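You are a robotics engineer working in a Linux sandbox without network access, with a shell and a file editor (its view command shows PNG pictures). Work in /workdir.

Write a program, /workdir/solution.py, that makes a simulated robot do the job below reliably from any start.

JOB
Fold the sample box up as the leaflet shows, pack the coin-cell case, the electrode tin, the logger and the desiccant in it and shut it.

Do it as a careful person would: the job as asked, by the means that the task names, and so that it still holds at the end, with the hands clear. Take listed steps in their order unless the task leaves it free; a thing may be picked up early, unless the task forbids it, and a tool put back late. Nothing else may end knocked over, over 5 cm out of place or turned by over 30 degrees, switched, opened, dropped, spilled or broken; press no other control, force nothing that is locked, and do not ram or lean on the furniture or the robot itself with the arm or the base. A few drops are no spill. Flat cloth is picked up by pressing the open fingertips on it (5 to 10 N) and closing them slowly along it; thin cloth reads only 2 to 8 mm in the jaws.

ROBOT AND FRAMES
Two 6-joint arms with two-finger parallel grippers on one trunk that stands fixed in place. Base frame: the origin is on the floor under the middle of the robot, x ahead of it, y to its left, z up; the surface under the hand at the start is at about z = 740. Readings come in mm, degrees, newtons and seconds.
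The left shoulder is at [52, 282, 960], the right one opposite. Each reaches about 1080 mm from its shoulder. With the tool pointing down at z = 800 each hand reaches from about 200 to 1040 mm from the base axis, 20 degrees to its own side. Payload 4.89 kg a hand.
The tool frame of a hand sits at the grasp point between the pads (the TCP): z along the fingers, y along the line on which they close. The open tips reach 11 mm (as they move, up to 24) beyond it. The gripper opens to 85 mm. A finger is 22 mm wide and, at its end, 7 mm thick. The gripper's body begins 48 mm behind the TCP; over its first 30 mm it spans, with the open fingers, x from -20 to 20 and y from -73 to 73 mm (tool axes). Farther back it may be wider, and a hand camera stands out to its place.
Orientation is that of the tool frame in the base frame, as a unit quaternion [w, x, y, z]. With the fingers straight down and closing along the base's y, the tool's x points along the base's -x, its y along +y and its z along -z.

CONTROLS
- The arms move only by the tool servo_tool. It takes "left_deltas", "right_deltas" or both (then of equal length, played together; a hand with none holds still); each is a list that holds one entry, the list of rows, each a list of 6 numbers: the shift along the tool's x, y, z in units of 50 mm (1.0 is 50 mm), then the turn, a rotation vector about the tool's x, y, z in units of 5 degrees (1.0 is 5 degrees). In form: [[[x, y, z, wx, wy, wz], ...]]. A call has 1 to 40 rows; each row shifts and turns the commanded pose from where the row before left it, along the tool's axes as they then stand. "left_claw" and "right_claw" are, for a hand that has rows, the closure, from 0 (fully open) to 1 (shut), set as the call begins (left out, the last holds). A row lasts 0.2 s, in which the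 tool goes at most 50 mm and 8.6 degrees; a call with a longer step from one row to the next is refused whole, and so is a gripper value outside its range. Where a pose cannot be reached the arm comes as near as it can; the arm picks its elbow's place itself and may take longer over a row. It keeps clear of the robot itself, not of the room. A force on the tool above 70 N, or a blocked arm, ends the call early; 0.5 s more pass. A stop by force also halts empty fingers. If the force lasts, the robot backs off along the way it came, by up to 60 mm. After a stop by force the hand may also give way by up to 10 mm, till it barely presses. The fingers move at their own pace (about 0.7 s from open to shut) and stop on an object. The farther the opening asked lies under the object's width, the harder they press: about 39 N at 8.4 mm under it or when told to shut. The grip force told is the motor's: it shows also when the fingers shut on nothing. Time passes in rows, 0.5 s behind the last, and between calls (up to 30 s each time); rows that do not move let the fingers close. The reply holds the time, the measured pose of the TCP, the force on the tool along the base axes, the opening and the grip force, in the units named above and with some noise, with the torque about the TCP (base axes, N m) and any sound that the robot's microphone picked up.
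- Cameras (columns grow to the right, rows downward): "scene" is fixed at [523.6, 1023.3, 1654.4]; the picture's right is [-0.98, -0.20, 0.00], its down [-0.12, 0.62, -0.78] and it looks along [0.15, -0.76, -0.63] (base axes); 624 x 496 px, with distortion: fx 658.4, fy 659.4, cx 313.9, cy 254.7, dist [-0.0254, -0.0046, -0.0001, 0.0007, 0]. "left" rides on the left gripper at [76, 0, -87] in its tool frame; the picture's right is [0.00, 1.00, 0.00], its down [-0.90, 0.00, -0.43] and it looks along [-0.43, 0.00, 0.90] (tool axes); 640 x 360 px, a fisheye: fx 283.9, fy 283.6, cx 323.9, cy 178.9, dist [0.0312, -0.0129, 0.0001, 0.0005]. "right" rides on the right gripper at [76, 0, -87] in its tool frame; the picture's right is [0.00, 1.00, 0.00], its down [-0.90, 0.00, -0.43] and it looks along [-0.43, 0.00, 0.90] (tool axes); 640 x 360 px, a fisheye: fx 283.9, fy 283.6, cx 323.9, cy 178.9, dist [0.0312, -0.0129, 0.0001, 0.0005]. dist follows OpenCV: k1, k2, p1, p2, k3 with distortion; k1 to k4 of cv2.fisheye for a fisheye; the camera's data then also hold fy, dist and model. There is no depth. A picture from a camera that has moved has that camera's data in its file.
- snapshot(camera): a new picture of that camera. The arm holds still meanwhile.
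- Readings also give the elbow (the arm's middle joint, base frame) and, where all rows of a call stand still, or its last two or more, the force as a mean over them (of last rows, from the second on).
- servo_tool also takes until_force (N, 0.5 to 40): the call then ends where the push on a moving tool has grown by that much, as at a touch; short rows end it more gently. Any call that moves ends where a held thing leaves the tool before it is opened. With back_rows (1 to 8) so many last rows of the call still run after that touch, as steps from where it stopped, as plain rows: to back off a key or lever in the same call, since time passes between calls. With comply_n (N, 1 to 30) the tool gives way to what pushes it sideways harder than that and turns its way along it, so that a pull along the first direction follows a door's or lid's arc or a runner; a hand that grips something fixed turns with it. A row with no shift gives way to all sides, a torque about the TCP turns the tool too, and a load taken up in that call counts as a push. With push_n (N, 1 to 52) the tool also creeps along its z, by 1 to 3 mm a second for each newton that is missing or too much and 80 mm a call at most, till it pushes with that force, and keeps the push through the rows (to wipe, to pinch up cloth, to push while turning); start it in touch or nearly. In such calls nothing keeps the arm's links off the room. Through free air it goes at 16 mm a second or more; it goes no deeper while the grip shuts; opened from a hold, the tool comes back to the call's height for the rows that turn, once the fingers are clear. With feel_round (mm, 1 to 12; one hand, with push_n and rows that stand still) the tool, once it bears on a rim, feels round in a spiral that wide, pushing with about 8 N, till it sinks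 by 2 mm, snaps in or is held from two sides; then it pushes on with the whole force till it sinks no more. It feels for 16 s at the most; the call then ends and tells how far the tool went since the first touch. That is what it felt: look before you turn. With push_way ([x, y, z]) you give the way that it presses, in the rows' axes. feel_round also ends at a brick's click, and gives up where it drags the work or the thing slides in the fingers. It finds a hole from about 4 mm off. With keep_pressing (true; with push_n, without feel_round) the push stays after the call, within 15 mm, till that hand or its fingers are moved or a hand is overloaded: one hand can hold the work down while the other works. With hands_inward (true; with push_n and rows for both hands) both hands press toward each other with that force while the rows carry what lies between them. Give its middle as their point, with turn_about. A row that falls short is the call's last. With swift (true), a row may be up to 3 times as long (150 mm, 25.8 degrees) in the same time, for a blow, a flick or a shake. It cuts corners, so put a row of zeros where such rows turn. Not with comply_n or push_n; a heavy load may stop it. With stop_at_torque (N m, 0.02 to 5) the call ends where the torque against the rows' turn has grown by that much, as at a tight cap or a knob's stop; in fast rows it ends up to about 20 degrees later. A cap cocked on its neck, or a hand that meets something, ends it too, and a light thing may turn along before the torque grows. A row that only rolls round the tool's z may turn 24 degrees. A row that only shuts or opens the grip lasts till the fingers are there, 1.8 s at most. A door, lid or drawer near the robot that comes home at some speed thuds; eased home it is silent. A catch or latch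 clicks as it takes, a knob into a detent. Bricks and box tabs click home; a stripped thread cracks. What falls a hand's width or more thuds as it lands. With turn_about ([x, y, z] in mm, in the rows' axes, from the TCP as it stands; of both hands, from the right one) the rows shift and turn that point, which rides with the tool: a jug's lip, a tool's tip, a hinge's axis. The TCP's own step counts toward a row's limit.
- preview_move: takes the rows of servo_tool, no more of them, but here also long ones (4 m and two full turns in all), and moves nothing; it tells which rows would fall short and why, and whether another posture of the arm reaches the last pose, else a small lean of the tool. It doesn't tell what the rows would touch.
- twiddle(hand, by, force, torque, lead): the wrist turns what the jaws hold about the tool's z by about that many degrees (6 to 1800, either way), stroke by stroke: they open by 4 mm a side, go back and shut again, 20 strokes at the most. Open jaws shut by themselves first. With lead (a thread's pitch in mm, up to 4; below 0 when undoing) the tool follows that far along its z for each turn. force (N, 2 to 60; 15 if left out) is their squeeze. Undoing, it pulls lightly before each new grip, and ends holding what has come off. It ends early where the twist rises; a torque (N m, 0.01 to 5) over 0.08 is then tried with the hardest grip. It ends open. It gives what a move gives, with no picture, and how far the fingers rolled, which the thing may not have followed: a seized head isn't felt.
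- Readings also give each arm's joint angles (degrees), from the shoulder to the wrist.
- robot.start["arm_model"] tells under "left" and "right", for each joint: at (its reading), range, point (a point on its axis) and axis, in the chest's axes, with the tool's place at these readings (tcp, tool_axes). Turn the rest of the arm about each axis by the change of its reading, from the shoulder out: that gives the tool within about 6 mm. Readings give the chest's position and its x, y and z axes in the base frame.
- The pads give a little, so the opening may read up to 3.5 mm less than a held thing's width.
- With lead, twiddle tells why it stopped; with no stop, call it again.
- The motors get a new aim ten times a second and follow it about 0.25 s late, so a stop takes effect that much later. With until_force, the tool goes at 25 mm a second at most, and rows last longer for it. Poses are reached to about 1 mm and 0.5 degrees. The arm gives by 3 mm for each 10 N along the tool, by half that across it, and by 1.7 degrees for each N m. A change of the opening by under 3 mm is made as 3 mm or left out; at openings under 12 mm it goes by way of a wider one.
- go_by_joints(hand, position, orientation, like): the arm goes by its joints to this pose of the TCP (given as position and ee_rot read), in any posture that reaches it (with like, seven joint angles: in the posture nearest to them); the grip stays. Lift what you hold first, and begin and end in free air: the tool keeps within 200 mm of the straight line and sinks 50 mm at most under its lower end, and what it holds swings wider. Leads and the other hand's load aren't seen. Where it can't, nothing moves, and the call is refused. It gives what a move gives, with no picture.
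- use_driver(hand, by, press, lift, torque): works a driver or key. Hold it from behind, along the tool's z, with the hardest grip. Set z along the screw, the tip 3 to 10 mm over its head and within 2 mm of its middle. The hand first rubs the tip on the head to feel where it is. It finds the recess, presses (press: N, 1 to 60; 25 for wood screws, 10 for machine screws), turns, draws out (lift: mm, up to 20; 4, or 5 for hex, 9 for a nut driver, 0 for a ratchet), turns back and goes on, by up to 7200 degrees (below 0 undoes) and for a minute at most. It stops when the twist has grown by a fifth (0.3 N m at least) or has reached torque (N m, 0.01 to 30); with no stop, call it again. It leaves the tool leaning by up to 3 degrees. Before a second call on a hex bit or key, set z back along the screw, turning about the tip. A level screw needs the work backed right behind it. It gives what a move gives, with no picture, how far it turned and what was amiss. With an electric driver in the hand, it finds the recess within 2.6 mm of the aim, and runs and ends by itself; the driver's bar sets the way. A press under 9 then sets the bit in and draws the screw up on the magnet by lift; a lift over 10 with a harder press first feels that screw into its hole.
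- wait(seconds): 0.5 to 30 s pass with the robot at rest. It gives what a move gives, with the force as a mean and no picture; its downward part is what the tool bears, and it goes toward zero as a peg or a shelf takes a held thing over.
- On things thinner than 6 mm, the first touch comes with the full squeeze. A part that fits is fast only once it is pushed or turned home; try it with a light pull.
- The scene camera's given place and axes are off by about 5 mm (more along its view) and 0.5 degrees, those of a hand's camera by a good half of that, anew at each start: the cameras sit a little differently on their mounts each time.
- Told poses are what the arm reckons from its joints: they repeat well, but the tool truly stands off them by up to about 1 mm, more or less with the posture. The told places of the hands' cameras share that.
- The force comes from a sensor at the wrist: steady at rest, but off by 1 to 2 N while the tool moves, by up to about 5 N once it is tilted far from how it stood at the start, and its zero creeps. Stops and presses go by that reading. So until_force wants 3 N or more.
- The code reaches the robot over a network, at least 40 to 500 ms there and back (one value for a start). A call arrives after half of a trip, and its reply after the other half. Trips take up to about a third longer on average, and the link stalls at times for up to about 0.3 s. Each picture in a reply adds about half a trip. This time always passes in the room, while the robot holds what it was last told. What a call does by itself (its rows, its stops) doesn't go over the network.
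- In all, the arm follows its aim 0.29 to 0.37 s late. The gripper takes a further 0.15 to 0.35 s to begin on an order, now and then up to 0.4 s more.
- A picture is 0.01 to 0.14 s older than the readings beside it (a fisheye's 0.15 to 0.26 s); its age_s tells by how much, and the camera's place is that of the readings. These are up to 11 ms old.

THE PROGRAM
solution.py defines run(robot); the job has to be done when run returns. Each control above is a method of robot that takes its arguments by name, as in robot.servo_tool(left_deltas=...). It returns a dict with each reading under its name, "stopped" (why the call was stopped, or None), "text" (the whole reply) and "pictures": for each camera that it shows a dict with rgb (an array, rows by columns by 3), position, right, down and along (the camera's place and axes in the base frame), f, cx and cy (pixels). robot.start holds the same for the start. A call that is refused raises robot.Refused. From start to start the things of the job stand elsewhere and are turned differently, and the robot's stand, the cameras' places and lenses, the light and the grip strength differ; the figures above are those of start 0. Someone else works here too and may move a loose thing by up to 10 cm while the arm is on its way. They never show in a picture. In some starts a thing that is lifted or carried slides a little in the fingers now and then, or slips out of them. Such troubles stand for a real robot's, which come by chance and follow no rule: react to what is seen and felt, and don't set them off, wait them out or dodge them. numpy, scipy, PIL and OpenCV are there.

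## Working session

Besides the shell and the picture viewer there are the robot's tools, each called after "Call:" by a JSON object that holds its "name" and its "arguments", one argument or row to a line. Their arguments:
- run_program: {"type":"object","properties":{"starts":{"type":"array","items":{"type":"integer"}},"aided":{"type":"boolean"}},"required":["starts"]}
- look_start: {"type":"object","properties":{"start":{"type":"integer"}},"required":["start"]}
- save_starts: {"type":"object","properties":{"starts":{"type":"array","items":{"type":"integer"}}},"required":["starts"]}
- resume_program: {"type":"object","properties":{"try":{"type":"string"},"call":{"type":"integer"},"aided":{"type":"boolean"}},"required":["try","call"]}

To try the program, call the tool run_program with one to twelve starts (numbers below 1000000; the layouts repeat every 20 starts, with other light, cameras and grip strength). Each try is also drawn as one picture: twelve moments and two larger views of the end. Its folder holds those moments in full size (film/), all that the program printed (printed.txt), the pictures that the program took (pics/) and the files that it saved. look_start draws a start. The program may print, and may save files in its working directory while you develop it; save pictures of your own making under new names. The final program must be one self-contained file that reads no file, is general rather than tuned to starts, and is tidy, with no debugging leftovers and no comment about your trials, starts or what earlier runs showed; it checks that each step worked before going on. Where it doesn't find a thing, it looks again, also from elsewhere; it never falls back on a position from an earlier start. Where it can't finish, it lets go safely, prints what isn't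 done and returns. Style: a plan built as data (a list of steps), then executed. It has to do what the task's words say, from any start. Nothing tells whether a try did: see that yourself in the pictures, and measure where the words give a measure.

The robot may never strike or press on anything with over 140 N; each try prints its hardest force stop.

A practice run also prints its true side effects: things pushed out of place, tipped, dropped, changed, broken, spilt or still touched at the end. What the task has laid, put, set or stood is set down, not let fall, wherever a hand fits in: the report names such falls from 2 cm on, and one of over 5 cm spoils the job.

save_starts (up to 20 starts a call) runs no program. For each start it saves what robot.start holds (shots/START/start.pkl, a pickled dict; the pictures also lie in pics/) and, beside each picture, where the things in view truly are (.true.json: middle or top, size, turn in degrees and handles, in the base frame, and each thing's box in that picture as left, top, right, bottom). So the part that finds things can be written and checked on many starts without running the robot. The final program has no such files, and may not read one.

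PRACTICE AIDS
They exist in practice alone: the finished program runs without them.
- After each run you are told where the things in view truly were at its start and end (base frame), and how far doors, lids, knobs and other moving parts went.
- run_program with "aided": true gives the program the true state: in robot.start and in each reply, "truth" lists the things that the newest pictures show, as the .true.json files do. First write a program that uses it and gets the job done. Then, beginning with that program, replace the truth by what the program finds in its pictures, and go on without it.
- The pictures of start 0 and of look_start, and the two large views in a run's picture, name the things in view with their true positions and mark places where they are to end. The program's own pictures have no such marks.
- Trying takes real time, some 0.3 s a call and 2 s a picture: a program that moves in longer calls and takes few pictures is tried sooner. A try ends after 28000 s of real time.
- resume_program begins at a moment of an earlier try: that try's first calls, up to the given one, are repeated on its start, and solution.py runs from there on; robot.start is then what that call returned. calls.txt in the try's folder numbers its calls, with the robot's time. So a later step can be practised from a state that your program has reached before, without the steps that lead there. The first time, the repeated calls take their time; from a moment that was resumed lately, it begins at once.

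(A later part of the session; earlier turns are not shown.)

Call:
{"name": "run_program", "arguments": {
  "starts": [65,66,48,49,54,55,57,58,59],
  "aided": true
}}

```text
start 65: the program ran to its end; ended at 667 s after 350 calls; force stops 0; side effects: none; picture: runs/039_start65/film.png
truly, at the start (base frame, mm): sample box middle [755.0, -60.0, 741.0], turned -27.0 degrees; coin-cell case middle [825.0, -326.0, 748.0], turned -63.0 degrees; sample box inside top [756.0, -59.0, 743.0], turned -27.0 degrees; electrode tin middle [848.0, -450.0, 749.0], turned -56.0 degrees; logger middle [587.0, 303.0, 748.0], turned 50.0 degrees; desiccant middle [782.0, 329.0, 748.0], turned -129.0 degrees; sample box inner wall middle [677.0, -213.0, 741.0], turned to 0.0 degrees (shut 90.0, open 0.0); sample box wall top middle [690.0, -188.0, 741.0], turned to -0.0 degrees (shut 90.0, open 0.0); sample box left front ear middle [605.0, -113.0, 741.0], turned to -0.0 degrees (shut 90.0, open 0.0); sample box front wall middle [703.0, -162.0, 741.0], turned to -0.0 degrees (shut 90.0, open 0.0); sample box left back ear middle [709.0, 91.0, 741.0], turned to 0.0 degrees (shut 90.0, open 0.0); sample box left lid wing middle [770.0, 188.0, 741.0], turned to 0.0 degrees (shut 90.0, open 0.0); sample box right front ear middle [800.0, -212.0, 741.0], turned to -0.0 degrees (shut 90.0, open 0.0); sample box left side middle [657.0, -10.0, 741.0], turned to 0.0 degrees (shut 90.0, open 0.0); sample box back wall middle [807.0, 42.0, 741.0], turned to -0.0 degrees (shut 90.0, open 0.0); sample box lid middle [857.0, 140.0, 741.0], turned to 0.0 degrees (shut 90.0, open 0.0)
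truly, at the end (base frame, mm): sample box middle [673.0, 10.0, 741.0], turned -5.0 degrees; sample box wall top middle [665.0, -76.0, 793.0], turned to 87.4 degrees (shut 90.0, open 0.0); sample box lid flap middle [666.0, -67.0, 774.0], turned to 88.0 degrees (shut 90.0, open 0.0); sample box front wall middle [665.0, -79.0, 767.0], turned to 89.4 degrees (shut 90.0, open 0.0); sample box left front ear middle [610.0, -70.0, 767.0], turned to 89.6 degrees (shut 90.0, open 0.0); sample box lid middle [674.0, 17.0, 794.0], turned to 91.6 degrees (shut 90.0, open 0.0); sample box back wall middle [681.0, 100.0, 767.0], turned to 87.5 degrees (shut 90.0, open 0.0); sample box left back ear middle [626.0, 101.0, 767.0], turned to 89.4 degrees (shut 90.0, open 0.0); sample box left lid wing middle [594.0, 21.0, 774.0], turned to 90.7 degrees (shut 90.0, open 0.0); sample box left side middle [589.0, 18.0, 767.0], turned to 89.8 degrees (shut 90.0, open 0.0); sample box right side middle [757.0, 2.0, 767.0], turned to 90.0 degrees (shut 90.0, open 0.0)
truly, parts that move: sample box inner wall turns from 90 (shut) to 0 (open) degrees: 0 at the start, 0 to 108.9 on the way, 91.8 at the end; sample box wall top turns from 90 (shut) to 0 (open) degrees: -0 at the start, -0 to 98.1 on the way, 87.4 at the end; sample box left front ear turns from 90 (shut) to 0 (open) degrees: -0 at the start, -53 to 154.5 on the way, 89.6 at the end; sample box front wall turns from 90 (shut) to 0 (open) degrees: -0 at the start, -0 to 90.5 on the way, 89.4 at the end; sample box left back ear turns from 90 (shut) to 0 (open) degrees: 0 at the start, -53 to 156.9 on the way, 89.4 at the end; sample box left lid wing turns from 90 (shut) to 0 (open) degrees: 0 at the start, 0 to 157.6 on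 the way, 90.7 at the end; sample box right front ear turns from 90 (shut) to 0 (open) degrees: -0 at the start, -64.2 to 152 on the way, 89.6 at the end; sample box left side turns from 90 (shut) to 0 (open) degrees: 0 at the start, 0 to 153.2 on the way, 89.8 at the end
pack the electrode tin: stopped in row 7 (right hand): the held thing left the tool; the commanded pose is now the measured one
The box is packed and shut.

start 66: the program ran to its end; ended at 639 s after 344 calls; force stops 0; side effects: none; picture: runs/039_start66/film.png
truly, at the start (base frame, mm): sample box middle [786.0, -39.0, 741.0], turned 179.0 degrees; coin-cell case middle [819.0, -487.0, 748.0], turned 124.0 degrees; sample box inside top [786.0, -41.0, 743.0], turned 179.0 degrees; electrode tin middle [672.0, -436.0, 749.0], turned 119.0 degrees; logger middle [764.0, 379.0, 748.0], turned -83.0 degrees; desiccant middle [800.0, 240.0, 748.0], turned -123.0 degrees; sample box right lid wing middle [682.0, -265.0, 741.0], turned to 0.0 degrees (shut 90.0, open 0.0); sample box right front ear middle [678.0, 77.0, 741.0], turned to -0.0 degrees (shut 90.0, open 0.0); sample box right back ear middle [674.0, -152.0, 741.0], turned to 0.0 degrees (shut 90.0, open 0.0); sample box lid middle [782.0, -264.0, 741.0], turned to 0.0 degrees (shut 90.0, open 0.0); sample box lid flap middle [780.0, -369.0, 741.0], turned to 0.0 degrees (shut 90.0, open 0.0); sample box back wall middle [784.0, -154.0, 741.0], turned to -0.0 degrees (shut 90.0, open 0.0); sample box right side middle [676.0, -38.0, 741.0], turned to 0.0 degrees (shut 90.0, open 0.0); sample box inner wall middle [789.0, 133.0, 741.0], turned to 0.0 degrees (shut 90.0, open 0.0); sample box wall top middle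 [788.0, 104.0, 741.0], turned to -0.0 degrees (shut 90.0, open 0.0); sample box front wall middle [788.0, 75.0, 741.0], turned to -0.0 degrees (shut 90.0, open 0.0)
truly, at the end (base frame, mm): sample box middle [727.0, 11.0, 741.0], turned -178.0 degrees; sample box wall top middle [724.0, 97.0, 793.0], turned to 88.0 degrees (shut 90.0, open 0.0); sample box lid flap middle [724.0, 88.0, 773.0], turned to 87.6 degrees (shut 90.0, open 0.0); sample box front wall middle [724.0, 100.0, 767.0], turned to 89.4 degrees (shut 90.0, open 0.0); sample box lid middle [727.0, 4.0, 793.0], turned to 92.0 degrees (shut 90.0, open 0.0); sample box back wall middle [731.0, -79.0, 767.0], turned to 87.5 degrees (shut 90.0, open 0.0); sample box right back ear middle [675.0, -77.0, 767.0], turned to 89.4 degrees (shut 90.0, open 0.0); sample box right lid wing middle [648.0, 4.0, 773.0], turned to 91.2 degrees (shut 90.0, open 0.0); sample box right side middle [643.0, 7.0, 767.0], turned to 89.7 degrees (shut 90.0, open 0.0); sample box left side middle [811.0, 14.0, 767.0], turned to 89.9 degrees (shut 90.0, open 0.0); leaflet middle [1132.0, -127.0, 873.0], turned -90.0 degrees
truly, parts that move: sample box right lid wing turns from 90 (shut) to 0 (open) degrees: 0 at the start, 0 to 158.6 on the way, 91.2 at the end; sample box right front ear turns from 90 (shut) to 0 (open) degrees: -0 at the start, -57.2 to 154.8 on the way, 89.6 at the end; sample box right back ear turns from 90 (shut) to 0 (open) degrees: 0 at the start, -57.1 to 155.6 on the way, 89.4 at the end; sample box lid turns from 90 (shut) to 0 (open) degrees: 0 at the start, -0.5 to 92 on the way, 92 at the end; sample box lid flap turns from 90 (shut) to 0 (open) degrees: 0 at the start, 0 to 106.1 on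 the way, 87.6 at the end; sample box back wall turns from 90 (shut) to 0 (open) degrees: -0 at the start, -0.1 to 90.5 on the way, 87.5 at the end; sample box right side turns from 90 (shut) to 0 (open) degrees: 0 at the start, 0 to 154.4 on the way, 89.7 at the end; sample box inner wall turns from 90 (shut) to 0 (open) degrees: 0 at the start, 0 to 108.4 on the way, 91.2 at the end
pack the electrode tin: the electrode tin is not in the fingers
The box is packed and shut.

start 48: the program ran to its end; ended at 740 s after 333 calls; force stops 0; side effects: none; picture: runs/039_start48/film.png
truly, at the start (base frame, mm): sample box middle [560.0, -34.0, 741.0], turned -29.0 degrees; coin-cell case middle [703.0, -384.0, 748.0], turned -143.0 degrees; sample box inside top [561.0, -32.0, 743.0], turned -29.0 degrees; electrode tin middle [581.0, -486.0, 749.0], turned -119.0 degrees; logger middle [560.0, 383.0, 748.0], turned 29.0 degrees; desiccant middle [504.0, 288.0, 748.0], turned 63.0 degrees; sample box left back ear middle [520.0, 119.0, 741.0], turned to 0.0 degrees (shut 90.0, open 0.0); sample box left lid wing middle [584.0, 213.0, 741.0], turned to 0.0 degrees (shut 90.0, open 0.0); sample box back wall middle [616.0, 66.0, 741.0], turned to -0.0 degrees (shut 90.0, open 0.0); sample box lid middle [669.0, 162.0, 741.0], turned to 0.0 degrees (shut 90.0, open 0.0); sample box left side middle [464.0, 19.0, 741.0], turned to 0.0 degrees (shut 90.0, open 0.0); sample box lid flap middle [720.0, 254.0, 741.0], turned to 0.0 degrees (shut 90.0, open 0.0); sample box right lid wing middle [758.0, 117.0, 741.0], turned to 0.0 degrees (shut 90.0, open 0.0); sample box right back ear middle [711.0, 13.0, 741.0], turned to 0.0 degrees (shut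 90.0, open 0.0); sample box inner wall middle [477.0, -184.0, 741.0], turned to 0.0 degrees (shut 90.0, open 0.0); sample box wall top middle [490.0, -160.0, 741.0], turned to -0.0 degrees (shut 90.0, open 0.0)
truly, at the end (base frame, mm): sample box middle [564.0, -113.0, 741.0], turned -5.0 degrees; sample box wall top middle [556.0, -199.0, 793.0], turned to 89.7 degrees (shut 90.0, open 0.0); sample box lid flap middle [557.0, -191.0, 774.0], turned to 87.8 degrees (shut 90.0, open 0.0); sample box front wall middle [556.0, -202.0, 767.0], turned to 89.4 degrees (shut 90.0, open 0.0); sample box left front ear middle [501.0, -194.0, 767.0], turned to 89.6 degrees (shut 90.0, open 0.0); sample box lid middle [565.0, -106.0, 794.0], turned to 91.8 degrees (shut 90.0, open 0.0); sample box back wall middle [573.0, -23.0, 767.0], turned to 87.5 degrees (shut 90.0, open 0.0); sample box left back ear middle [517.0, -22.0, 767.0], turned to 89.4 degrees (shut 90.0, open 0.0); sample box left lid wing middle [486.0, -102.0, 774.0], turned to 93.1 degrees (shut 90.0, open 0.0); sample box left side middle [480.0, -105.0, 767.0], turned to 89.7 degrees (shut 90.0, open 0.0); sample box right side middle [648.0, -121.0, 767.0], turned to 89.7 degrees (shut 90.0, open 0.0); leaflet middle [894.0, 25.0, 873.0], turned -99.0 degrees
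truly, parts that move: sample box left back ear turns from 90 (shut) to 0 (open) degrees: 0 at the start, -66.6 to 156.9 on the way, 89.4 at the end; sample box left lid wing turns from 90 (shut) to 0 (open) degrees: 0 at the start, 0 to 160.9 on the way, 93.1 at the end; sample box back wall turns from 90 (shut) to 0 (open) degrees: -0 at the start, -0.1 to 90.5 on the way, 87.5 at the end; sample box lid turns from 90 (shut) to 0 (open) degrees: 0 at the start, -0.5 to 91.8 on the way, 91.8 at the end; sample box left side turns from 90 (shut) to 0 (open) degrees: 0 at the start, 0 to 157.3 on the way, 89.7 at the end; sample box lid flap turns from 90 (shut) to 0 (open) degrees: 0 at the start, 0 to 106.7 on the way, 87.8 at the end; sample box right lid wing turns from 90 (shut) to 0 (open) degrees: 0 at the start, 0 to 164.9 on the way, 95.3 at the end; sample box right back ear turns from 90 (shut) to 0 (open) degrees: 0 at the start, -64.2 to 155.7 on the way, 89.4 at the end
roll the inner wall over: the inner wall didn't come flat against the front wall
pack the electrode tin: the electrode tin is not in the fingers
The box is packed and shut.

start 49: the program ran to its end; ended at 701 s after 348 calls; force stops 0; side effects: none; picture: runs/039_start49/film.png
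truly, at the start (base frame, mm): sample box middle [711.0, -142.0, 741.0], turned 2.0 degrees; coin-cell case middle [800.0, -454.0, 748.0], turned -127.0 degrees; sample box inside top [711.0, -140.0, 743.0], turned 2.0 degrees; electrode tin middle [605.0, -406.0, 749.0], turned -94.0 degrees; logger middle [746.0, 277.0, 748.0], turned 46.0 degrees; desiccant middle [586.0, 335.0, 748.0], turned 73.0 degrees; sample box left front ear middle [606.0, -261.0, 741.0], turned to -0.0 degrees (shut 90.0, open 0.0); sample box inner wall middle [718.0, -314.0, 741.0], turned to 0.0 degrees (shut 90.0, open 0.0); sample box wall top middle [717.0, -285.0, 741.0], turned to -0.0 degrees (shut 90.0, open 0.0); sample box front wall middle [716.0, -256.0, 741.0], turned to -0.0 degrees (shut 90.0, open 0.0); sample box left side middle [601.0, -146.0, 741.0], turned to 0.0 degrees (shut 90.0, open 0.0); sample box right front ear middle [825.0, -252.0, 741.0], turned to -0.0 degrees (shut 90.0, open 0.0); sample box left lid wing middle [602.0, 82.0, 741.0], turned to 0.0 degrees (shut 90.0, open 0.0); sample box lid flap middle [698.0, 187.0, 741.0], turned to 0.0 degrees (shut 90.0, open 0.0); sample box lid middle [702.0, 82.0, 741.0], turned to 0.0 degrees (shut 90.0, open 0.0); sample box left back ear middle [597.0, -32.0, 741.0], turned to 0.0 degrees (shut 90.0, open 0.0)
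truly, at the end (base frame, mm): sample box middle [628.0, -73.0, 741.0], turned -3.0 degrees; sample box wall top middle [623.0, -159.0, 793.0], turned to 88.4 degrees (shut 90.0, open 0.0); sample box lid flap middle [624.0, -150.0, 773.0], turned to 87.7 degrees (shut 90.0, open 0.0); sample box front wall middle [623.0, -162.0, 767.0], turned to 89.4 degrees (shut 90.0, open 0.0); sample box left front ear middle [569.0, -156.0, 767.0], turned to 89.6 degrees (shut 90.0, open 0.0); sample box lid middle [628.0, -65.0, 793.0], turned to 91.9 degrees (shut 90.0, open 0.0); sample box back wall middle [632.0, 18.0, 767.0], turned to 87.5 degrees (shut 90.0, open 0.0); sample box left back ear middle [577.0, 16.0, 767.0], turned to 89.5 degrees (shut 90.0, open 0.0); sample box left lid wing middle [549.0, -65.0, 774.0], turned to 92.8 degrees (shut 90.0, open 0.0); sample box left side middle [544.0, -68.0, 767.0], turned to 89.9 degrees (shut 90.0, open 0.0); sample box right side middle [712.0, -77.0, 767.0], turned to 89.9 degrees (shut 90.0, open 0.0)
truly, parts that move: sample box left front ear turns from 90 (shut) to 0 (open) degrees: -0 at the start, -62.7 to 155.1 on the way, 89.6 at the end; sample box inner wall turns from 90 (shut) to 0 (open) degrees: 0 at the start, 0 to 108.7 on the way, 90.8 at the end; sample box wall top turns from 90 (shut) to 0 (open) degrees: -0 at the start, -0 to 98.2 on the way, 88.4 at the end; sample box front wall turns from 90 (shut) to 0 (open) degrees: -0 at the start, -0 to 90.5 on the way, 89.4 at the end; sample box left side turns from 90 (shut) to 0 (open) degrees: 0 at the start, 0 to 156.1 on the way, 89.9 at the end; sample box right front ear turns from 90 (shut) to 0 (open) degrees: -0 at the start, -68.8 to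 151.5 on the way, 89.6 at the end; sample box left lid wing turns from 90 (shut) to 0 (open) degrees: 0 at the start, 0 to 160.8 on the way, 92.8 at the end; sample box lid flap turns from 90 (shut) to 0 (open) degrees: 0 at the start, 0 to 108.7 on the way, 87.7 at the end
The box is packed and shut.

start 54: the program ran to its end; ended at 581 s after 304 calls; force stops 0; side effects: none; picture: runs/039_start54/film.png
truly, at the start (base frame, mm): sample box middle [645.0, 81.0, 741.0], turned 8.0 degrees; coin-cell case middle [613.0, -293.0, 748.0], turned 7.0 degrees; sample box inside top [645.0, 83.0, 743.0], turned 8.0 degrees; electrode tin middle [810.0, -171.0, 749.0], turned 140.0 degrees; logger middle [632.0, 491.0, 748.0], turned -97.0 degrees; desiccant middle [771.0, 404.0, 748.0], turned 176.0 degrees; sample box left front ear middle [553.0, -48.0, 741.0], turned to -0.0 degrees (shut 90.0, open 0.0); sample box inner wall middle [669.0, -89.0, 741.0], turned to -0.0 degrees (shut 90.0, open 0.0); sample box lid flap middle [599.0, 407.0, 741.0], turned to 0.0 degrees (shut 90.0, open 0.0); sample box wall top middle [665.0, -61.0, 741.0], turned to -0.0 degrees (shut 90.0, open 0.0); sample box front wall middle [661.0, -32.0, 741.0], turned to -0.0 degrees (shut 90.0, open 0.0); sample box right lid wing middle [711.0, 321.0, 741.0], turned to 0.0 degrees (shut 90.0, open 0.0); sample box lid middle [613.0, 303.0, 741.0], turned to 0.0 degrees (shut 90.0, open 0.0); sample box left side middle [536.0, 66.0, 741.0], turned to 0.0 degrees (shut 90.0, open 0.0); sample box left lid wing middle [515.0, 293.0, 741.0], turned to 0.0 degrees (shut 90.0, open 0.0); sample box right front ear middle [769.0, -17.0, 741.0], turned to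 -0.0 degrees (shut 90.0, open 0.0)
truly, at the end (base frame, mm): sample box middle [638.0, -34.0, 741.0], turned -2.0 degrees; sample box wall top middle [636.0, -120.0, 793.0], turned to 88.2 degrees (shut 90.0, open 0.0); sample box lid flap middle [636.0, -112.0, 774.0], turned to 87.8 degrees (shut 90.0, open 0.0); sample box front wall middle [636.0, -124.0, 767.0], turned to 89.4 degrees (shut 90.0, open 0.0); sample box lid middle [639.0, -27.0, 794.0], turned to 91.7 degrees (shut 90.0, open 0.0); sample box back wall middle [641.0, 56.0, 767.0], turned to 87.5 degrees (shut 90.0, open 0.0); sample box left lid wing middle [559.0, -29.0, 774.0], turned to 89.6 degrees (shut 90.0, open 0.0); sample box left side middle [554.0, -32.0, 767.0], turned to 89.8 degrees (shut 90.0, open 0.0); sample box right side middle [722.0, -37.0, 767.0], turned to 89.9 degrees (shut 90.0, open 0.0); leaflet middle [999.0, 51.0, 873.0], turned -95.0 degrees
truly, parts that move: sample box left front ear turns from 90 (shut) to 0 (open) degrees: -0 at the start, -49.1 to 154 on the way, 89.6 at the end; sample box inner wall turns from 90 (shut) to 0 (open) degrees: -0 at the start, -0 to 108.8 on the way, 91 at the end; sample box lid flap turns from 90 (shut) to 0 (open) degrees: 0 at the start, 0 to 107 on the way, 87.8 at the end; sample box wall top turns from 90 (shut) to 0 (open) degrees: -0 at the start, -0 to 98.2 on the way, 88.2 at the end; sample box front wall turns from 90 (shut) to 0 (open) degrees: -0 at the start, -0 to 90.5 on the way, 89.4 at the end; sample box right lid wing turns from 90 (shut) to 0 (open) degrees: 0 at the start, 0 to 164.8 on the way, 94.8 at the end; sample box lid turns from 90 (shut) to 0 (open) degrees: 0 at the start, -0.5 to 91.8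 on the way, 91.7 at the end; sample box left side turns from 90 (shut) to 0 (open) degrees: 0 at the start, 0 to 152.1 on the way, 89.8 at the end
The box is packed and shut.

start 55: the program ran to its end; ended at 584 s after 304 calls; force stops 0; side effects: none; picture: runs/039_start55/film.png
truly, at the start (base frame, mm): sample box middle [595.0, 40.0, 741.0], turned -27.0 degrees; coin-cell case middle [706.0, -322.0, 748.0], turned -58.0 degrees; sample box inside top [596.0, 42.0, 743.0], turned -27.0 degrees; electrode tin middle [554.0, -348.0, 749.0], turned 120.0 degrees; logger middle [515.0, 314.0, 748.0], turned 74.0 degrees; desiccant middle [701.0, 422.0, 748.0], turned -130.0 degrees; sample box right front ear middle [640.0, -112.0, 741.0], turned to -0.0 degrees (shut 90.0, open 0.0); sample box inner wall middle [517.0, -113.0, 741.0], turned to 0.0 degrees (shut 90.0, open 0.0); sample box left back ear middle [550.0, 192.0, 741.0], turned to 0.0 degrees (shut 90.0, open 0.0); sample box wall top middle [530.0, -88.0, 741.0], turned to -0.0 degrees (shut 90.0, open 0.0); sample box left lid wing middle [610.0, 288.0, 741.0], turned to 0.0 degrees (shut 90.0, open 0.0); sample box front wall middle [543.0, -62.0, 741.0], turned to -0.0 degrees (shut 90.0, open 0.0); sample box back wall middle [647.0, 142.0, 741.0], turned to -0.0 degrees (shut 90.0, open 0.0); sample box lid middle [697.0, 240.0, 741.0], turned to 0.0 degrees (shut 90.0, open 0.0); sample box left side middle [497.0, 90.0, 741.0], turned to 0.0 degrees (shut 90.0, open 0.0); sample box right side middle [693.0, -10.0, 741.0], turned to 0.0 degrees (shut 90.0, open 0.0)
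truly, at the end (base frame, mm): sample box middle [602.0, -72.0, 741.0], turned -7.0 degrees; sample box wall top middle [592.0, -158.0, 793.0], turned to 88.5 degrees (shut 90.0, open 0.0); sample box lid flap middle [593.0, -150.0, 773.0], turned to 87.7 degrees (shut 90.0, open 0.0); sample box front wall middle [592.0, -161.0, 767.0], turned to 89.4 degrees (shut 90.0, open 0.0); sample box left front ear middle [538.0, -151.0, 767.0], turned to 89.6 degrees (shut 90.0, open 0.0); sample box lid middle [603.0, -65.0, 793.0], turned to 91.9 degrees (shut 90.0, open 0.0); sample box back wall middle [613.0, 17.0, 767.0], turned to 87.5 degrees (shut 90.0, open 0.0); sample box left back ear middle [557.0, 19.0, 767.0], turned to 89.5 degrees (shut 90.0, open 0.0); sample box left lid wing middle [524.0, -60.0, 774.0], turned to 91.7 degrees (shut 90.0, open 0.0); sample box left side middle [519.0, -63.0, 767.0], turned to 89.8 degrees (shut 90.0, open 0.0); sample box right side middle [686.0, -82.0, 767.0], turned to 89.8 degrees (shut 90.0, open 0.0); leaflet middle [943.0, -33.0, 873.0], turned -110.0 degrees
truly, parts that move: sample box right front ear turns from 90 (shut) to 0 (open) degrees: -0 at the start, -62.9 to 154 on the way, 89.6 at the end; sample box inner wall turns from 90 (shut) to 0 (open) degrees: 0 at the start, 0 to 109.4 on the way, 90.7 at the end; sample box left back ear turns from 90 (shut) to 0 (open) degrees: 0 at the start, -60.8 to 156.6 on the way, 89.5 at the end; sample box wall top turns from 90 (shut) to 0 (open) degrees: -0 at the start, -0 to 98.2 on the way, 88.5 at the end; sample box left lid wing turns from 90 (shut) to 0 (open) degrees: 0 at the start, 0 to 159.4 on the way, 91.7 at the end; sample box front wall turns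 from 90 (shut) to 0 (open) degrees: -0 at the start, -0 to 90.5 on the way, 89.4 at the end; sample box back wall turns from 90 (shut) to 0 (open) degrees: -0 at the start, -0.2 to 90.5 on the way, 87.5 at the end; sample box lid turns from 90 (shut) to 0 (open) degrees: 0 at the start, -0.5 to 91.9 on the way, 91.9 at the end
The box is packed and shut.

start 57: the program ran to its end; ended at 657 s after 348 calls; force stops 0; side effects: none; picture: runs/039_start57/film.png
truly, at the start (base frame, mm): sample box middle [553.0, 49.0, 741.0], turned 30.0 degrees; coin-cell case middle [494.0, -249.0, 748.0], turned 140.0 degrees; sample box inside top [552.0, 51.0, 743.0], turned 30.0 degrees; electrode tin middle [624.0, -412.0, 749.0], turned -26.0 degrees; logger middle [433.0, 512.0, 748.0], turned -150.0 degrees; desiccant middle [579.0, 372.0, 748.0], turned -59.0 degrees; sample box inner wall middle [640.0, -99.0, 741.0], turned to -0.0 degrees (shut 90.0, open 0.0); sample box wall top middle [625.0, -75.0, 741.0], turned to -0.0 degrees (shut 90.0, open 0.0); sample box front wall middle [611.0, -50.0, 741.0], turned to -0.0 degrees (shut 90.0, open 0.0); sample box left front ear middle [516.0, -105.0, 741.0], turned to -0.0 degrees (shut 90.0, open 0.0); sample box right front ear middle [706.0, 5.0, 741.0], turned to -0.0 degrees (shut 90.0, open 0.0); sample box right lid wing middle [524.0, 296.0, 741.0], turned to 0.0 degrees (shut 90.0, open 0.0); sample box right back ear middle [590.0, 203.0, 741.0], turned to 0.0 degrees (shut 90.0, open 0.0); sample box lid middle [440.0, 243.0, 741.0], turned to -0.0 degrees (shut 90.0, open 0.0); sample box lid flap middle [387.0, 334.0, 741.0], turned to 0.0 degrees (shut 90.0, open 0.0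); sample box left side middle [458.0, -6.0, 741.0], turned to 0.0 degrees (shut 90.0, open 0.0)
truly, at the end (base frame, mm): sample box middle [548.0, -52.0, 741.0], turned 0.0 degrees; sample box wall top middle [549.0, -138.0, 793.0], turned to 89.1 degrees (shut 90.0, open 0.0); sample box lid flap middle [549.0, -130.0, 774.0], turned to 87.9 degrees (shut 90.0, open 0.0); sample box front wall middle [549.0, -141.0, 767.0], turned to 89.4 degrees (shut 90.0, open 0.0); sample box left front ear middle [494.0, -138.0, 767.0], turned to 89.6 degrees (shut 90.0, open 0.0); sample box lid middle [548.0, -45.0, 794.0], turned to 91.7 degrees (shut 90.0, open 0.0); sample box back wall middle [548.0, 38.0, 767.0], turned to 87.5 degrees (shut 90.0, open 0.0); sample box left back ear middle [492.0, 34.0, 767.0], turned to 89.4 degrees (shut 90.0, open 0.0); sample box left lid wing middle [470.0, -49.0, 774.0], turned to 94.3 degrees (shut 90.0, open 0.0); sample box left side middle [464.0, -52.0, 767.0], turned to 89.7 degrees (shut 90.0, open 0.0); sample box right side middle [632.0, -52.0, 767.0], turned to 89.9 degrees (shut 90.0, open 0.0); leaflet middle [902.0, 91.0, 873.0], turned -76.0 degrees
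truly, parts that move: sample box inner wall turns from 90 (shut) to 0 (open) degrees: -0 at the start, -0 to 109.3 on the way, 90.1 at the end; sample box wall top turns from 90 (shut) to 0 (open) degrees: -0 at the start, -0 to 98.2 on the way, 89.1 at the end; sample box front wall turns from 90 (shut) to 0 (open) degrees: -0 at the start, -0 to 90.5 on the way, 89.4 at the end; sample box left front ear turns from 90 (shut) to 0 (open) degrees: -0 at the start, -51.8 to 153.5 on the way, 89.6 at the end; sample box right front ear turns from 90 (shut) to 0 (open) degrees: -0 at the start, -68.8 to 153.4 on the way, 89.6 at the end; sample box right lid wing turns from 90 (shut) to 0 (open) degrees: 0 at the start, 0 to 165.2 on the way, 95.3 at the end; sample box right back ear turns from 90 (shut) to 0 (open) degrees: 0 at the start, -68.8 to 158.1 on the way, 89.5 at the end; sample box lid turns from 90 (shut) to 0 (open) degrees: -0 at the start, -0.5 to 91.7 on the way, 91.7 at the end
The box is packed and shut.

start 58: the program ran to its end; ended at 599 s after 320 calls; force stops 0; side effects: none; picture: runs/039_start58/film.png
truly, at the start (base frame, mm): sample box middle [698.0, -115.0, 741.0], turned 18.0 degrees; coin-cell case middle [679.0, -513.0, 748.0], turned 67.0 degrees; sample box inside top [697.0, -114.0, 743.0], turned 18.0 degrees; electrode tin middle [871.0, -390.0, 749.0], turned 48.0 degrees; logger middle [709.0, 279.0, 748.0], turned 7.0 degrees; desiccant middle [544.0, 374.0, 748.0], turned -30.0 degrees; sample box left lid wing middle [534.0, 72.0, 741.0], turned to 0.0 degrees (shut 90.0, open 0.0); sample box lid flap middle [598.0, 199.0, 741.0], turned to 0.0 degrees (shut 90.0, open 0.0); sample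 box lid middle [630.0, 99.0, 741.0], turned to 0.0 degrees (shut 90.0, open 0.0); sample box right lid wing middle [724.0, 132.0, 741.0], turned to 0.0 degrees (shut 90.0, open 0.0); sample box left back ear middle [559.0, -39.0, 741.0], turned to 0.0 degrees (shut 90.0, open 0.0); sample box back wall middle [663.0, -6.0, 741.0], turned to -0.0 degrees (shut 90.0, open 0.0); sample box left front ear middle [628.0, -258.0, 741.0], turned to -0.0 degrees (shut 90.0, open 0.0); sample box right back ear middle [768.0, 27.0, 741.0], turned to 0.0 degrees (shut 90.0, open 0.0); sample box inner wall middle [750.0, -279.0, 741.0], turned to -0.0 degrees (shut 90.0, open 0.0); sample box wall top middle [741.0, -252.0, 741.0], turned to -0.0 degrees (shut 90.0, open 0.0)
truly, at the end (base frame, mm): sample box middle [624.0, -66.0, 741.0], turned -3.0 degrees; sample box wall top middle [620.0, -152.0, 793.0], turned to 88.0 degrees (shut 90.0, open 0.0); sample box lid flap middle [621.0, -144.0, 773.0], turned to 87.7 degrees (shut 90.0, open 0.0); sample box front wall middle [620.0, -155.0, 767.0], turned to 89.4 degrees (shut 90.0, open 0.0); sample box lid middle [625.0, -59.0, 793.0], turned to 91.8 degrees (shut 90.0, open 0.0); sample box back wall middle [629.0, 24.0, 767.0], turned to 87.5 degrees (shut 90.0, open 0.0); sample box left back ear middle [573.0, 22.0, 767.0], turned to 89.5 degrees (shut 90.0, open 0.0); sample box left lid wing middle [546.0, -59.0, 774.0], turned to 91.6 degrees (shut 90.0, open 0.0); sample box left side middle [540.0, -62.0, 767.0], turned to 89.8 degrees (shut 90.0, open 0.0); sample box right side middle [708.0, -70.0, 767.0], turned to 89.9 degrees (shut 90.0, open 0.0); leaflet middle [1015.0, 78.0, 873.0], turned -75.0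 degrees
truly, parts that move: sample box left lid wing turns from 90 (shut) to 0 (open) degrees: 0 at the start, 0 to 158.9 on the way, 91.6 at the end; sample box lid flap turns from 90 (shut) to 0 (open) degrees: 0 at the start, 0 to 107.5 on the way, 87.7 at the end; sample box lid turns from 90 (shut) to 0 (open) degrees: 0 at the start, -0.5 to 91.9 on the way, 91.8 at the end; sample box right lid wing turns from 90 (shut) to 0 (open) degrees: 0 at the start, 0 to 164.8 on the way, 94.9 at the end; sample box left back ear turns from 90 (shut) to 0 (open) degrees: 0 at the start, -63.3 to 153.2 on the way, 89.5 at the end; sample box back wall turns from 90 (shut) to 0 (open) degrees: -0 at the start, -0.1 to 90.5 on the way, 87.5 at the end; sample box left front ear turns from 90 (shut) to 0 (open) degrees: -0 at the start, -63.3 to 153 on the way, 89.6 at the end; sample box right back ear turns from 90 (shut) to 0 (open) degrees: 0 at the start, -68 to 153.8 on the way, 89.5 at the end
The box is packed and shut.

start 59: the program ran to its end; ended at 639 s after 294 calls; force stops 0; side effects: sb logger is still touched; picture: runs/039_start59/film.png
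truly, at the start (base frame, mm): sample box middle [800.0, 37.0, 741.0], turned -12.0 degrees; coin-cell case middle [735.0, -304.0, 748.0], turned -158.0 degrees; sample box inside top [800.0, 38.0, 743.0], turned -12.0 degrees; electrode tin middle [818.0, -411.0, 749.0], turned -40.0 degrees; logger middle [876.0, 435.0, 748.0], turned 88.0 degrees; desiccant middle [701.0, 396.0, 748.0], turned -140.0 degrees; sample box left lid wing middle [750.0, 280.0, 741.0], turned to 0.0 degrees (shut 90.0, open 0.0); sample box left back ear middle [717.0, 171.0, 741.0], turned to 0.0 degrees (shut 90.0, open 0.0); sample box lid middle [847.0, 256.0, 741.0], turned to 0.0 degrees (shut 90.0, open 0.0); sample box inner wall middle [764.0, -132.0, 741.0], turned to -0.0 degrees (shut 90.0, open 0.0); sample box lid flap middle [868.0, 359.0, 741.0], turned to 0.0 degrees (shut 90.0, open 0.0); sample box wall top middle [770.0, -104.0, 741.0], turned to -0.0 degrees (shut 90.0, open 0.0); sample box back wall middle [824.0, 149.0, 741.0], turned to -0.0 degrees (shut 90.0, open 0.0); sample box left front ear middle [669.0, -53.0, 741.0], turned to -0.0 degrees (shut 90.0, open 0.0); sample box left side middle [693.0, 59.0, 741.0], turned to 0.0 degrees (shut 90.0, open 0.0); sample box front wall middle [776.0, -76.0, 741.0], turned to -0.0 degrees (shut 90.0, open 0.0)
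truly, at the end (base frame, mm): sample box middle [720.0, -23.0, 741.0], turned -5.0 degrees; coin-cell case middle [692.0, 10.0, 751.0], turned 175.0 degrees; sample box inside top [720.0, -21.0, 743.0], turned -5.0 degrees; electrode tin middle [765.0, 3.0, 752.0], turned -44.0 degrees; logger middle [853.0, -31.0, 888.0], turned -5.0 degrees; desiccant middle [632.0, 484.0, 748.0], turned -139.0 degrees; sample box right side middle [804.0, -31.0, 767.0], turned to 89.8 degrees (shut 90.0, open 0.0); sample box right back ear middle [784.0, 58.0, 767.0], turned to 88.3 degrees (shut 90.0, open 0.0); sample box wall top middle [712.0, -109.0, 793.0], turned to 87.4 degrees (shut 90.0, open 0.0); sample box front wall middle [712.0, -112.0, 767.0], turned to 89.4 degrees (shut 90.0, open 0.0); sample box right lid wing middle [815.0, 167.0, 830.0], turned to 96.1 degrees (shut 90.0, open 0.0); leaflet middle [1061.0, 19.0, 873.0], turned -103.0 degrees; sample box back wall middle [730.0, 88.0, 755.0], turned to 31.2 degrees (shut 90.0, open 0.0); sample box left back ear middle [673.0, 68.0, 767.0], turned to 89.1 degrees (shut 90.0, open 0.0); sample box left side middle [636.0, -15.0, 767.0], turned to 89.6 degrees (shut 90.0, open 0.0); sample box lid middle [739.0, 181.0, 811.0], turned to -0.5 degrees (shut 90.0, open 0.0)
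truly, parts that move: sample box left lid wing turns from 90 (shut) to 0 (open) degrees: 0 at the start, 0 to 159.5 on the way, 92.5 at the end; sample box left back ear turns from 90 (shut) to 0 (open) degrees: 0 at the start, -50.6 to 157.4 on the way, 89.1 at the end; sample box lid turns from 90 (shut) to 0 (open) degrees: 0 at the start, -0.5 to 5.9 on the way, -0.5 at the end; sample box inner wall turns from 90 (shut) to 0 (open) degrees: -0 at the start, -0 to 111.4 on the way, 91.8 at the end; sample box lid flap turns from 90 (shut) to 0 (open) degrees: 0 at the start, 0 to 106.6 on the way, 48 at the end; sample box wall top turns from 90 (shut) to 0 (open) degrees: -0 at the start, -0 to 98.2 on the way, 87.4 at the end; sample box back wall turns from 90 (shut) to 0 (open) degrees: -0 at the start, -0.3 to 83.4 on the way, 31.2 at the end; sample box left front ear turns from 90 (shut) to 0 (open) degrees: -0 at the start, -50.7 to 155.1 on the way, 89.6 at the end
pack the logger: a pose is out of reach
pack the logger: a pose is out of reach
pack the logger: a pose is out of reach
clear the hands: a pose is out of reach
Not done: pack the logger; pack the desiccant; shut the lid
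```

```bash
cd /workdir; python3 dev/summ.py 039; grep -n "STEP pack the logger" -A32 runs/039_start59/log.txt | cut -c1-200 | head -70
```

```text
== 039_start48
   look 48 moved[  8. -67.  25.] @fold up the other side
   TROUBLE 137 Trouble("the inner wall didn't come flat against the front wall") @roll the inner wall over
   AGAIN roll the inner wall over 143
   TROUBLE 253 Trouble('the electrode tin is not in the fingers') @pack the electrode tin
   AGAIN pack the electrode tin 258
   END 740.0
== 039_start49
   look 64 moved[-81.  80.  -4.] @fold up the other side
   END 700.6
== 039_start54
   look 48 moved[  -3. -102.   -6.] @fold up the other side
   END 581.4
== 039_start55
   look 48 moved[  14. -102.   23.] @fold up the other side
   END 583.7
== 039_start57
   look 64 moved[  1. -89. -27.] @fold up the other side
   END 656.7
== 039_start58
   look 64 moved[-67.  56. -16.] @fold up the other side
   END 599.2
== 039_start59
   look 74 moved[-75.  65.  11.] @fold up the other side
   look 101 moved[   1. -121.   -1.] @fold in the near back ear
   ! 290  left hand out of reach, approached as far as the arm can: row 33 (row 33: joint 3 at its end (1 is at the shoulder); short by 30.0 mm and 0.0 degrees) @pack the logger
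   ! 291  left hand out of reach, approached as far as the arm can: row 1 (row 1: joint 3 at its end (1 is at the shoulder); short by 13.0 mm and 0.0 degrees) @pack the logger
   TROUBLE 291 Trouble('a pose is out of reach') @pack the logger
   ! 292  left hand out of reach, approached as far as the arm can: row 2 (row 2: joint 3 at its end (1 is at the shoulder); short by 20.0 mm and 0.0 degrees) @pack the logger
   TROUBLE 292 Trouble('a pose is out of reach') @pack the logger
   ! 293  left hand out of reach, approached as far as the arm can: row 2 (row 2: joint 3 at its end (1 is at the shoulder); short by 21.0 mm and 0.0 degrees) @pack the logger
   TROUBLE 293 Trouble('a pose is out of reach') @pack the logger
   ! 294  left hand out of reach, approached as far as the arm can: row 2 (row 2: joint 3 at its end (1 is at the shoulder); short by 32.0 mm and 0.0 degrees) @pack the logger
   TROUBLE 294 Trouble('a pose is out of reach') @pack the logger
   END 639.0
== 039_start65
   look 74 moved[-77.  81.  26.] @fold up the other side
   TROUBLE 262 Trouble('stopped in row 7 (right hand): the held thing left the tool; the commanded pose is now the measured one') @pack the electrode tin
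   AGAIN pack the electrode tin 267
   END 667.3
== 039_start66
   look 64 moved[-68. -40.  -0.] @fold up the other side
   look 91 moved[11. 80.  1.] @fold in the near back ear
   TROUBLE 264 Trouble('the electrode tin is not in the fingers') @pack the electrode tin
   AGAIN pack the electrode tin 269
   END 639.0
219:STEP pack the logger 283
220-   m284 park_other:673 |r [ -85.7 -406.5  229.4] e[-1.1 -0.  -0.6] F[-0.1 -0.6 -0.3] g85 box[-0.2 -0.4] y0 flap=48 NWG=92 FWG=96 BW=31 NBE=89 FBE=88 NS=90 WT=87 NFE=90 
221-   m285 hover:802 |l [113.4 507.5  99. ] e[ 0.3 -0.3 -1. ] F[-0.2  0.6  0.4] g85 box[-0.2 -0.4] y0 flap=48 FWG=96 NWG=92 WT=87 NFE=90 FW=89 IW=92 BW=31 
222-   m287 pick_up:824 |l [118.7 508.8  66.5] e[0.1 0.4 0.5] F[-1.1  0.6  1.1] g48 box[-0.2 -0.4] y0 flap=48 FWG=96 NWG=92 WT=87 NFE=90 FW=89 IW=92 BW=31 
223-   m288 pick_up:825 |l [118.4 508.9   4.1] e[-0.2  0.5  0.1] F[-0.4  0.8  1. ] g48 box[-0.2 -0.4] y0 flap=48 FWG=96 NWG=92 WT=87 NFE=90 FW=89 IW=92 BW=31 
224-   m289 pick_up:827 |l [118.3 508.9   4.1] e[-0.3  0.5  0.1] F[-0.7  0.5  1.2] g34 box[-0.2 -0.4] y0 flap=48 FWG=96 NWG=92 WT=87 NFE=90 FW=89 IW=92 BW=31 
225-   ! 290  left hand out of reach, approached as far as the arm can: row 33 (row 33: joint 3 at its end (1 is at the shoulder); short by 30.0 mm and 0.0 degrees)
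226-   m290 carry:840 |l [138.4   0.5  79. ] e[0. 0. 0.] F[0.1 1.1 0.1] g34 box[-0.2 -0.4] y0 FS=90 FBE=88 WT=87 IW=92 FW=89 BW=31 FWG=96 NBE=89 NFE=90 
227-   ! 291  left hand out of reach, approached as far as the arm can: row 1 (row 1: joint 3 at its end (1 is at the shoulder); short by 13.0 mm and 0.0 degrees)
228-   m291 carry:844 |l [136.    1.9 102.5] e[0. 0. 0.] F[-0.4  0.5 -0.4] g34 box[-0.2 -0.4] y0 FS=90 FBE=88 WT=87 IW=92 FW=89 BW=31 FWG=96 NBE=89 NFE=90 
229-  TROUBLE 291 Trouble('a pose is out of reach')
230-   ! 292  left hand out of reach, approached as far as the arm can: row 2 (row 2: joint 3 at its end (1 is at the shoulder); short by 20.0 mm and 0.0 degrees)
231-  look 292 t636 [720.2 -22.6  -5.1] q0.96  | true box[-0.2 -0.4] y0 NWG=92 NBE=89 IW=92 flap=48 WT=87 BW=31 NFE=90 NS=90 FW=89 FFE=90 FWG=96 FS=90 FBE=88 
232-     things off  no-log
233-  TROUBLE 292 Trouble('a pose is out of reach')
234-   ! 293  left hand out of reach, approached as far as the arm can: row 2 (row 2: joint 3 at its end (1 is at the shoulder); short by 21.0 mm and 0.0 degrees)
235-  look 293 t638 [720.2 -22.6  -5.1] q0.96  | true box[-0.2 -0.4] y0 NWG=92 NBE=89 IW=92 flap=48 WT=87 BW=31 NFE=90 NS=90 FW=89 FFE=90 FWG=96 FS=90 FBE=88 
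236-     things off  no-log
237-  TROUBLE 293 Trouble('a pose is out of reach')
238-   ! 294  left hand out of reach, approached as far as the arm can: row 2 (row 2: joint 3 at its end (1 is at the shoulder); short by 32.0 mm and 0.0 degrees)
239-  TROUBLE 294 Trouble('a pose is out of reach')
240-END 639.0
```

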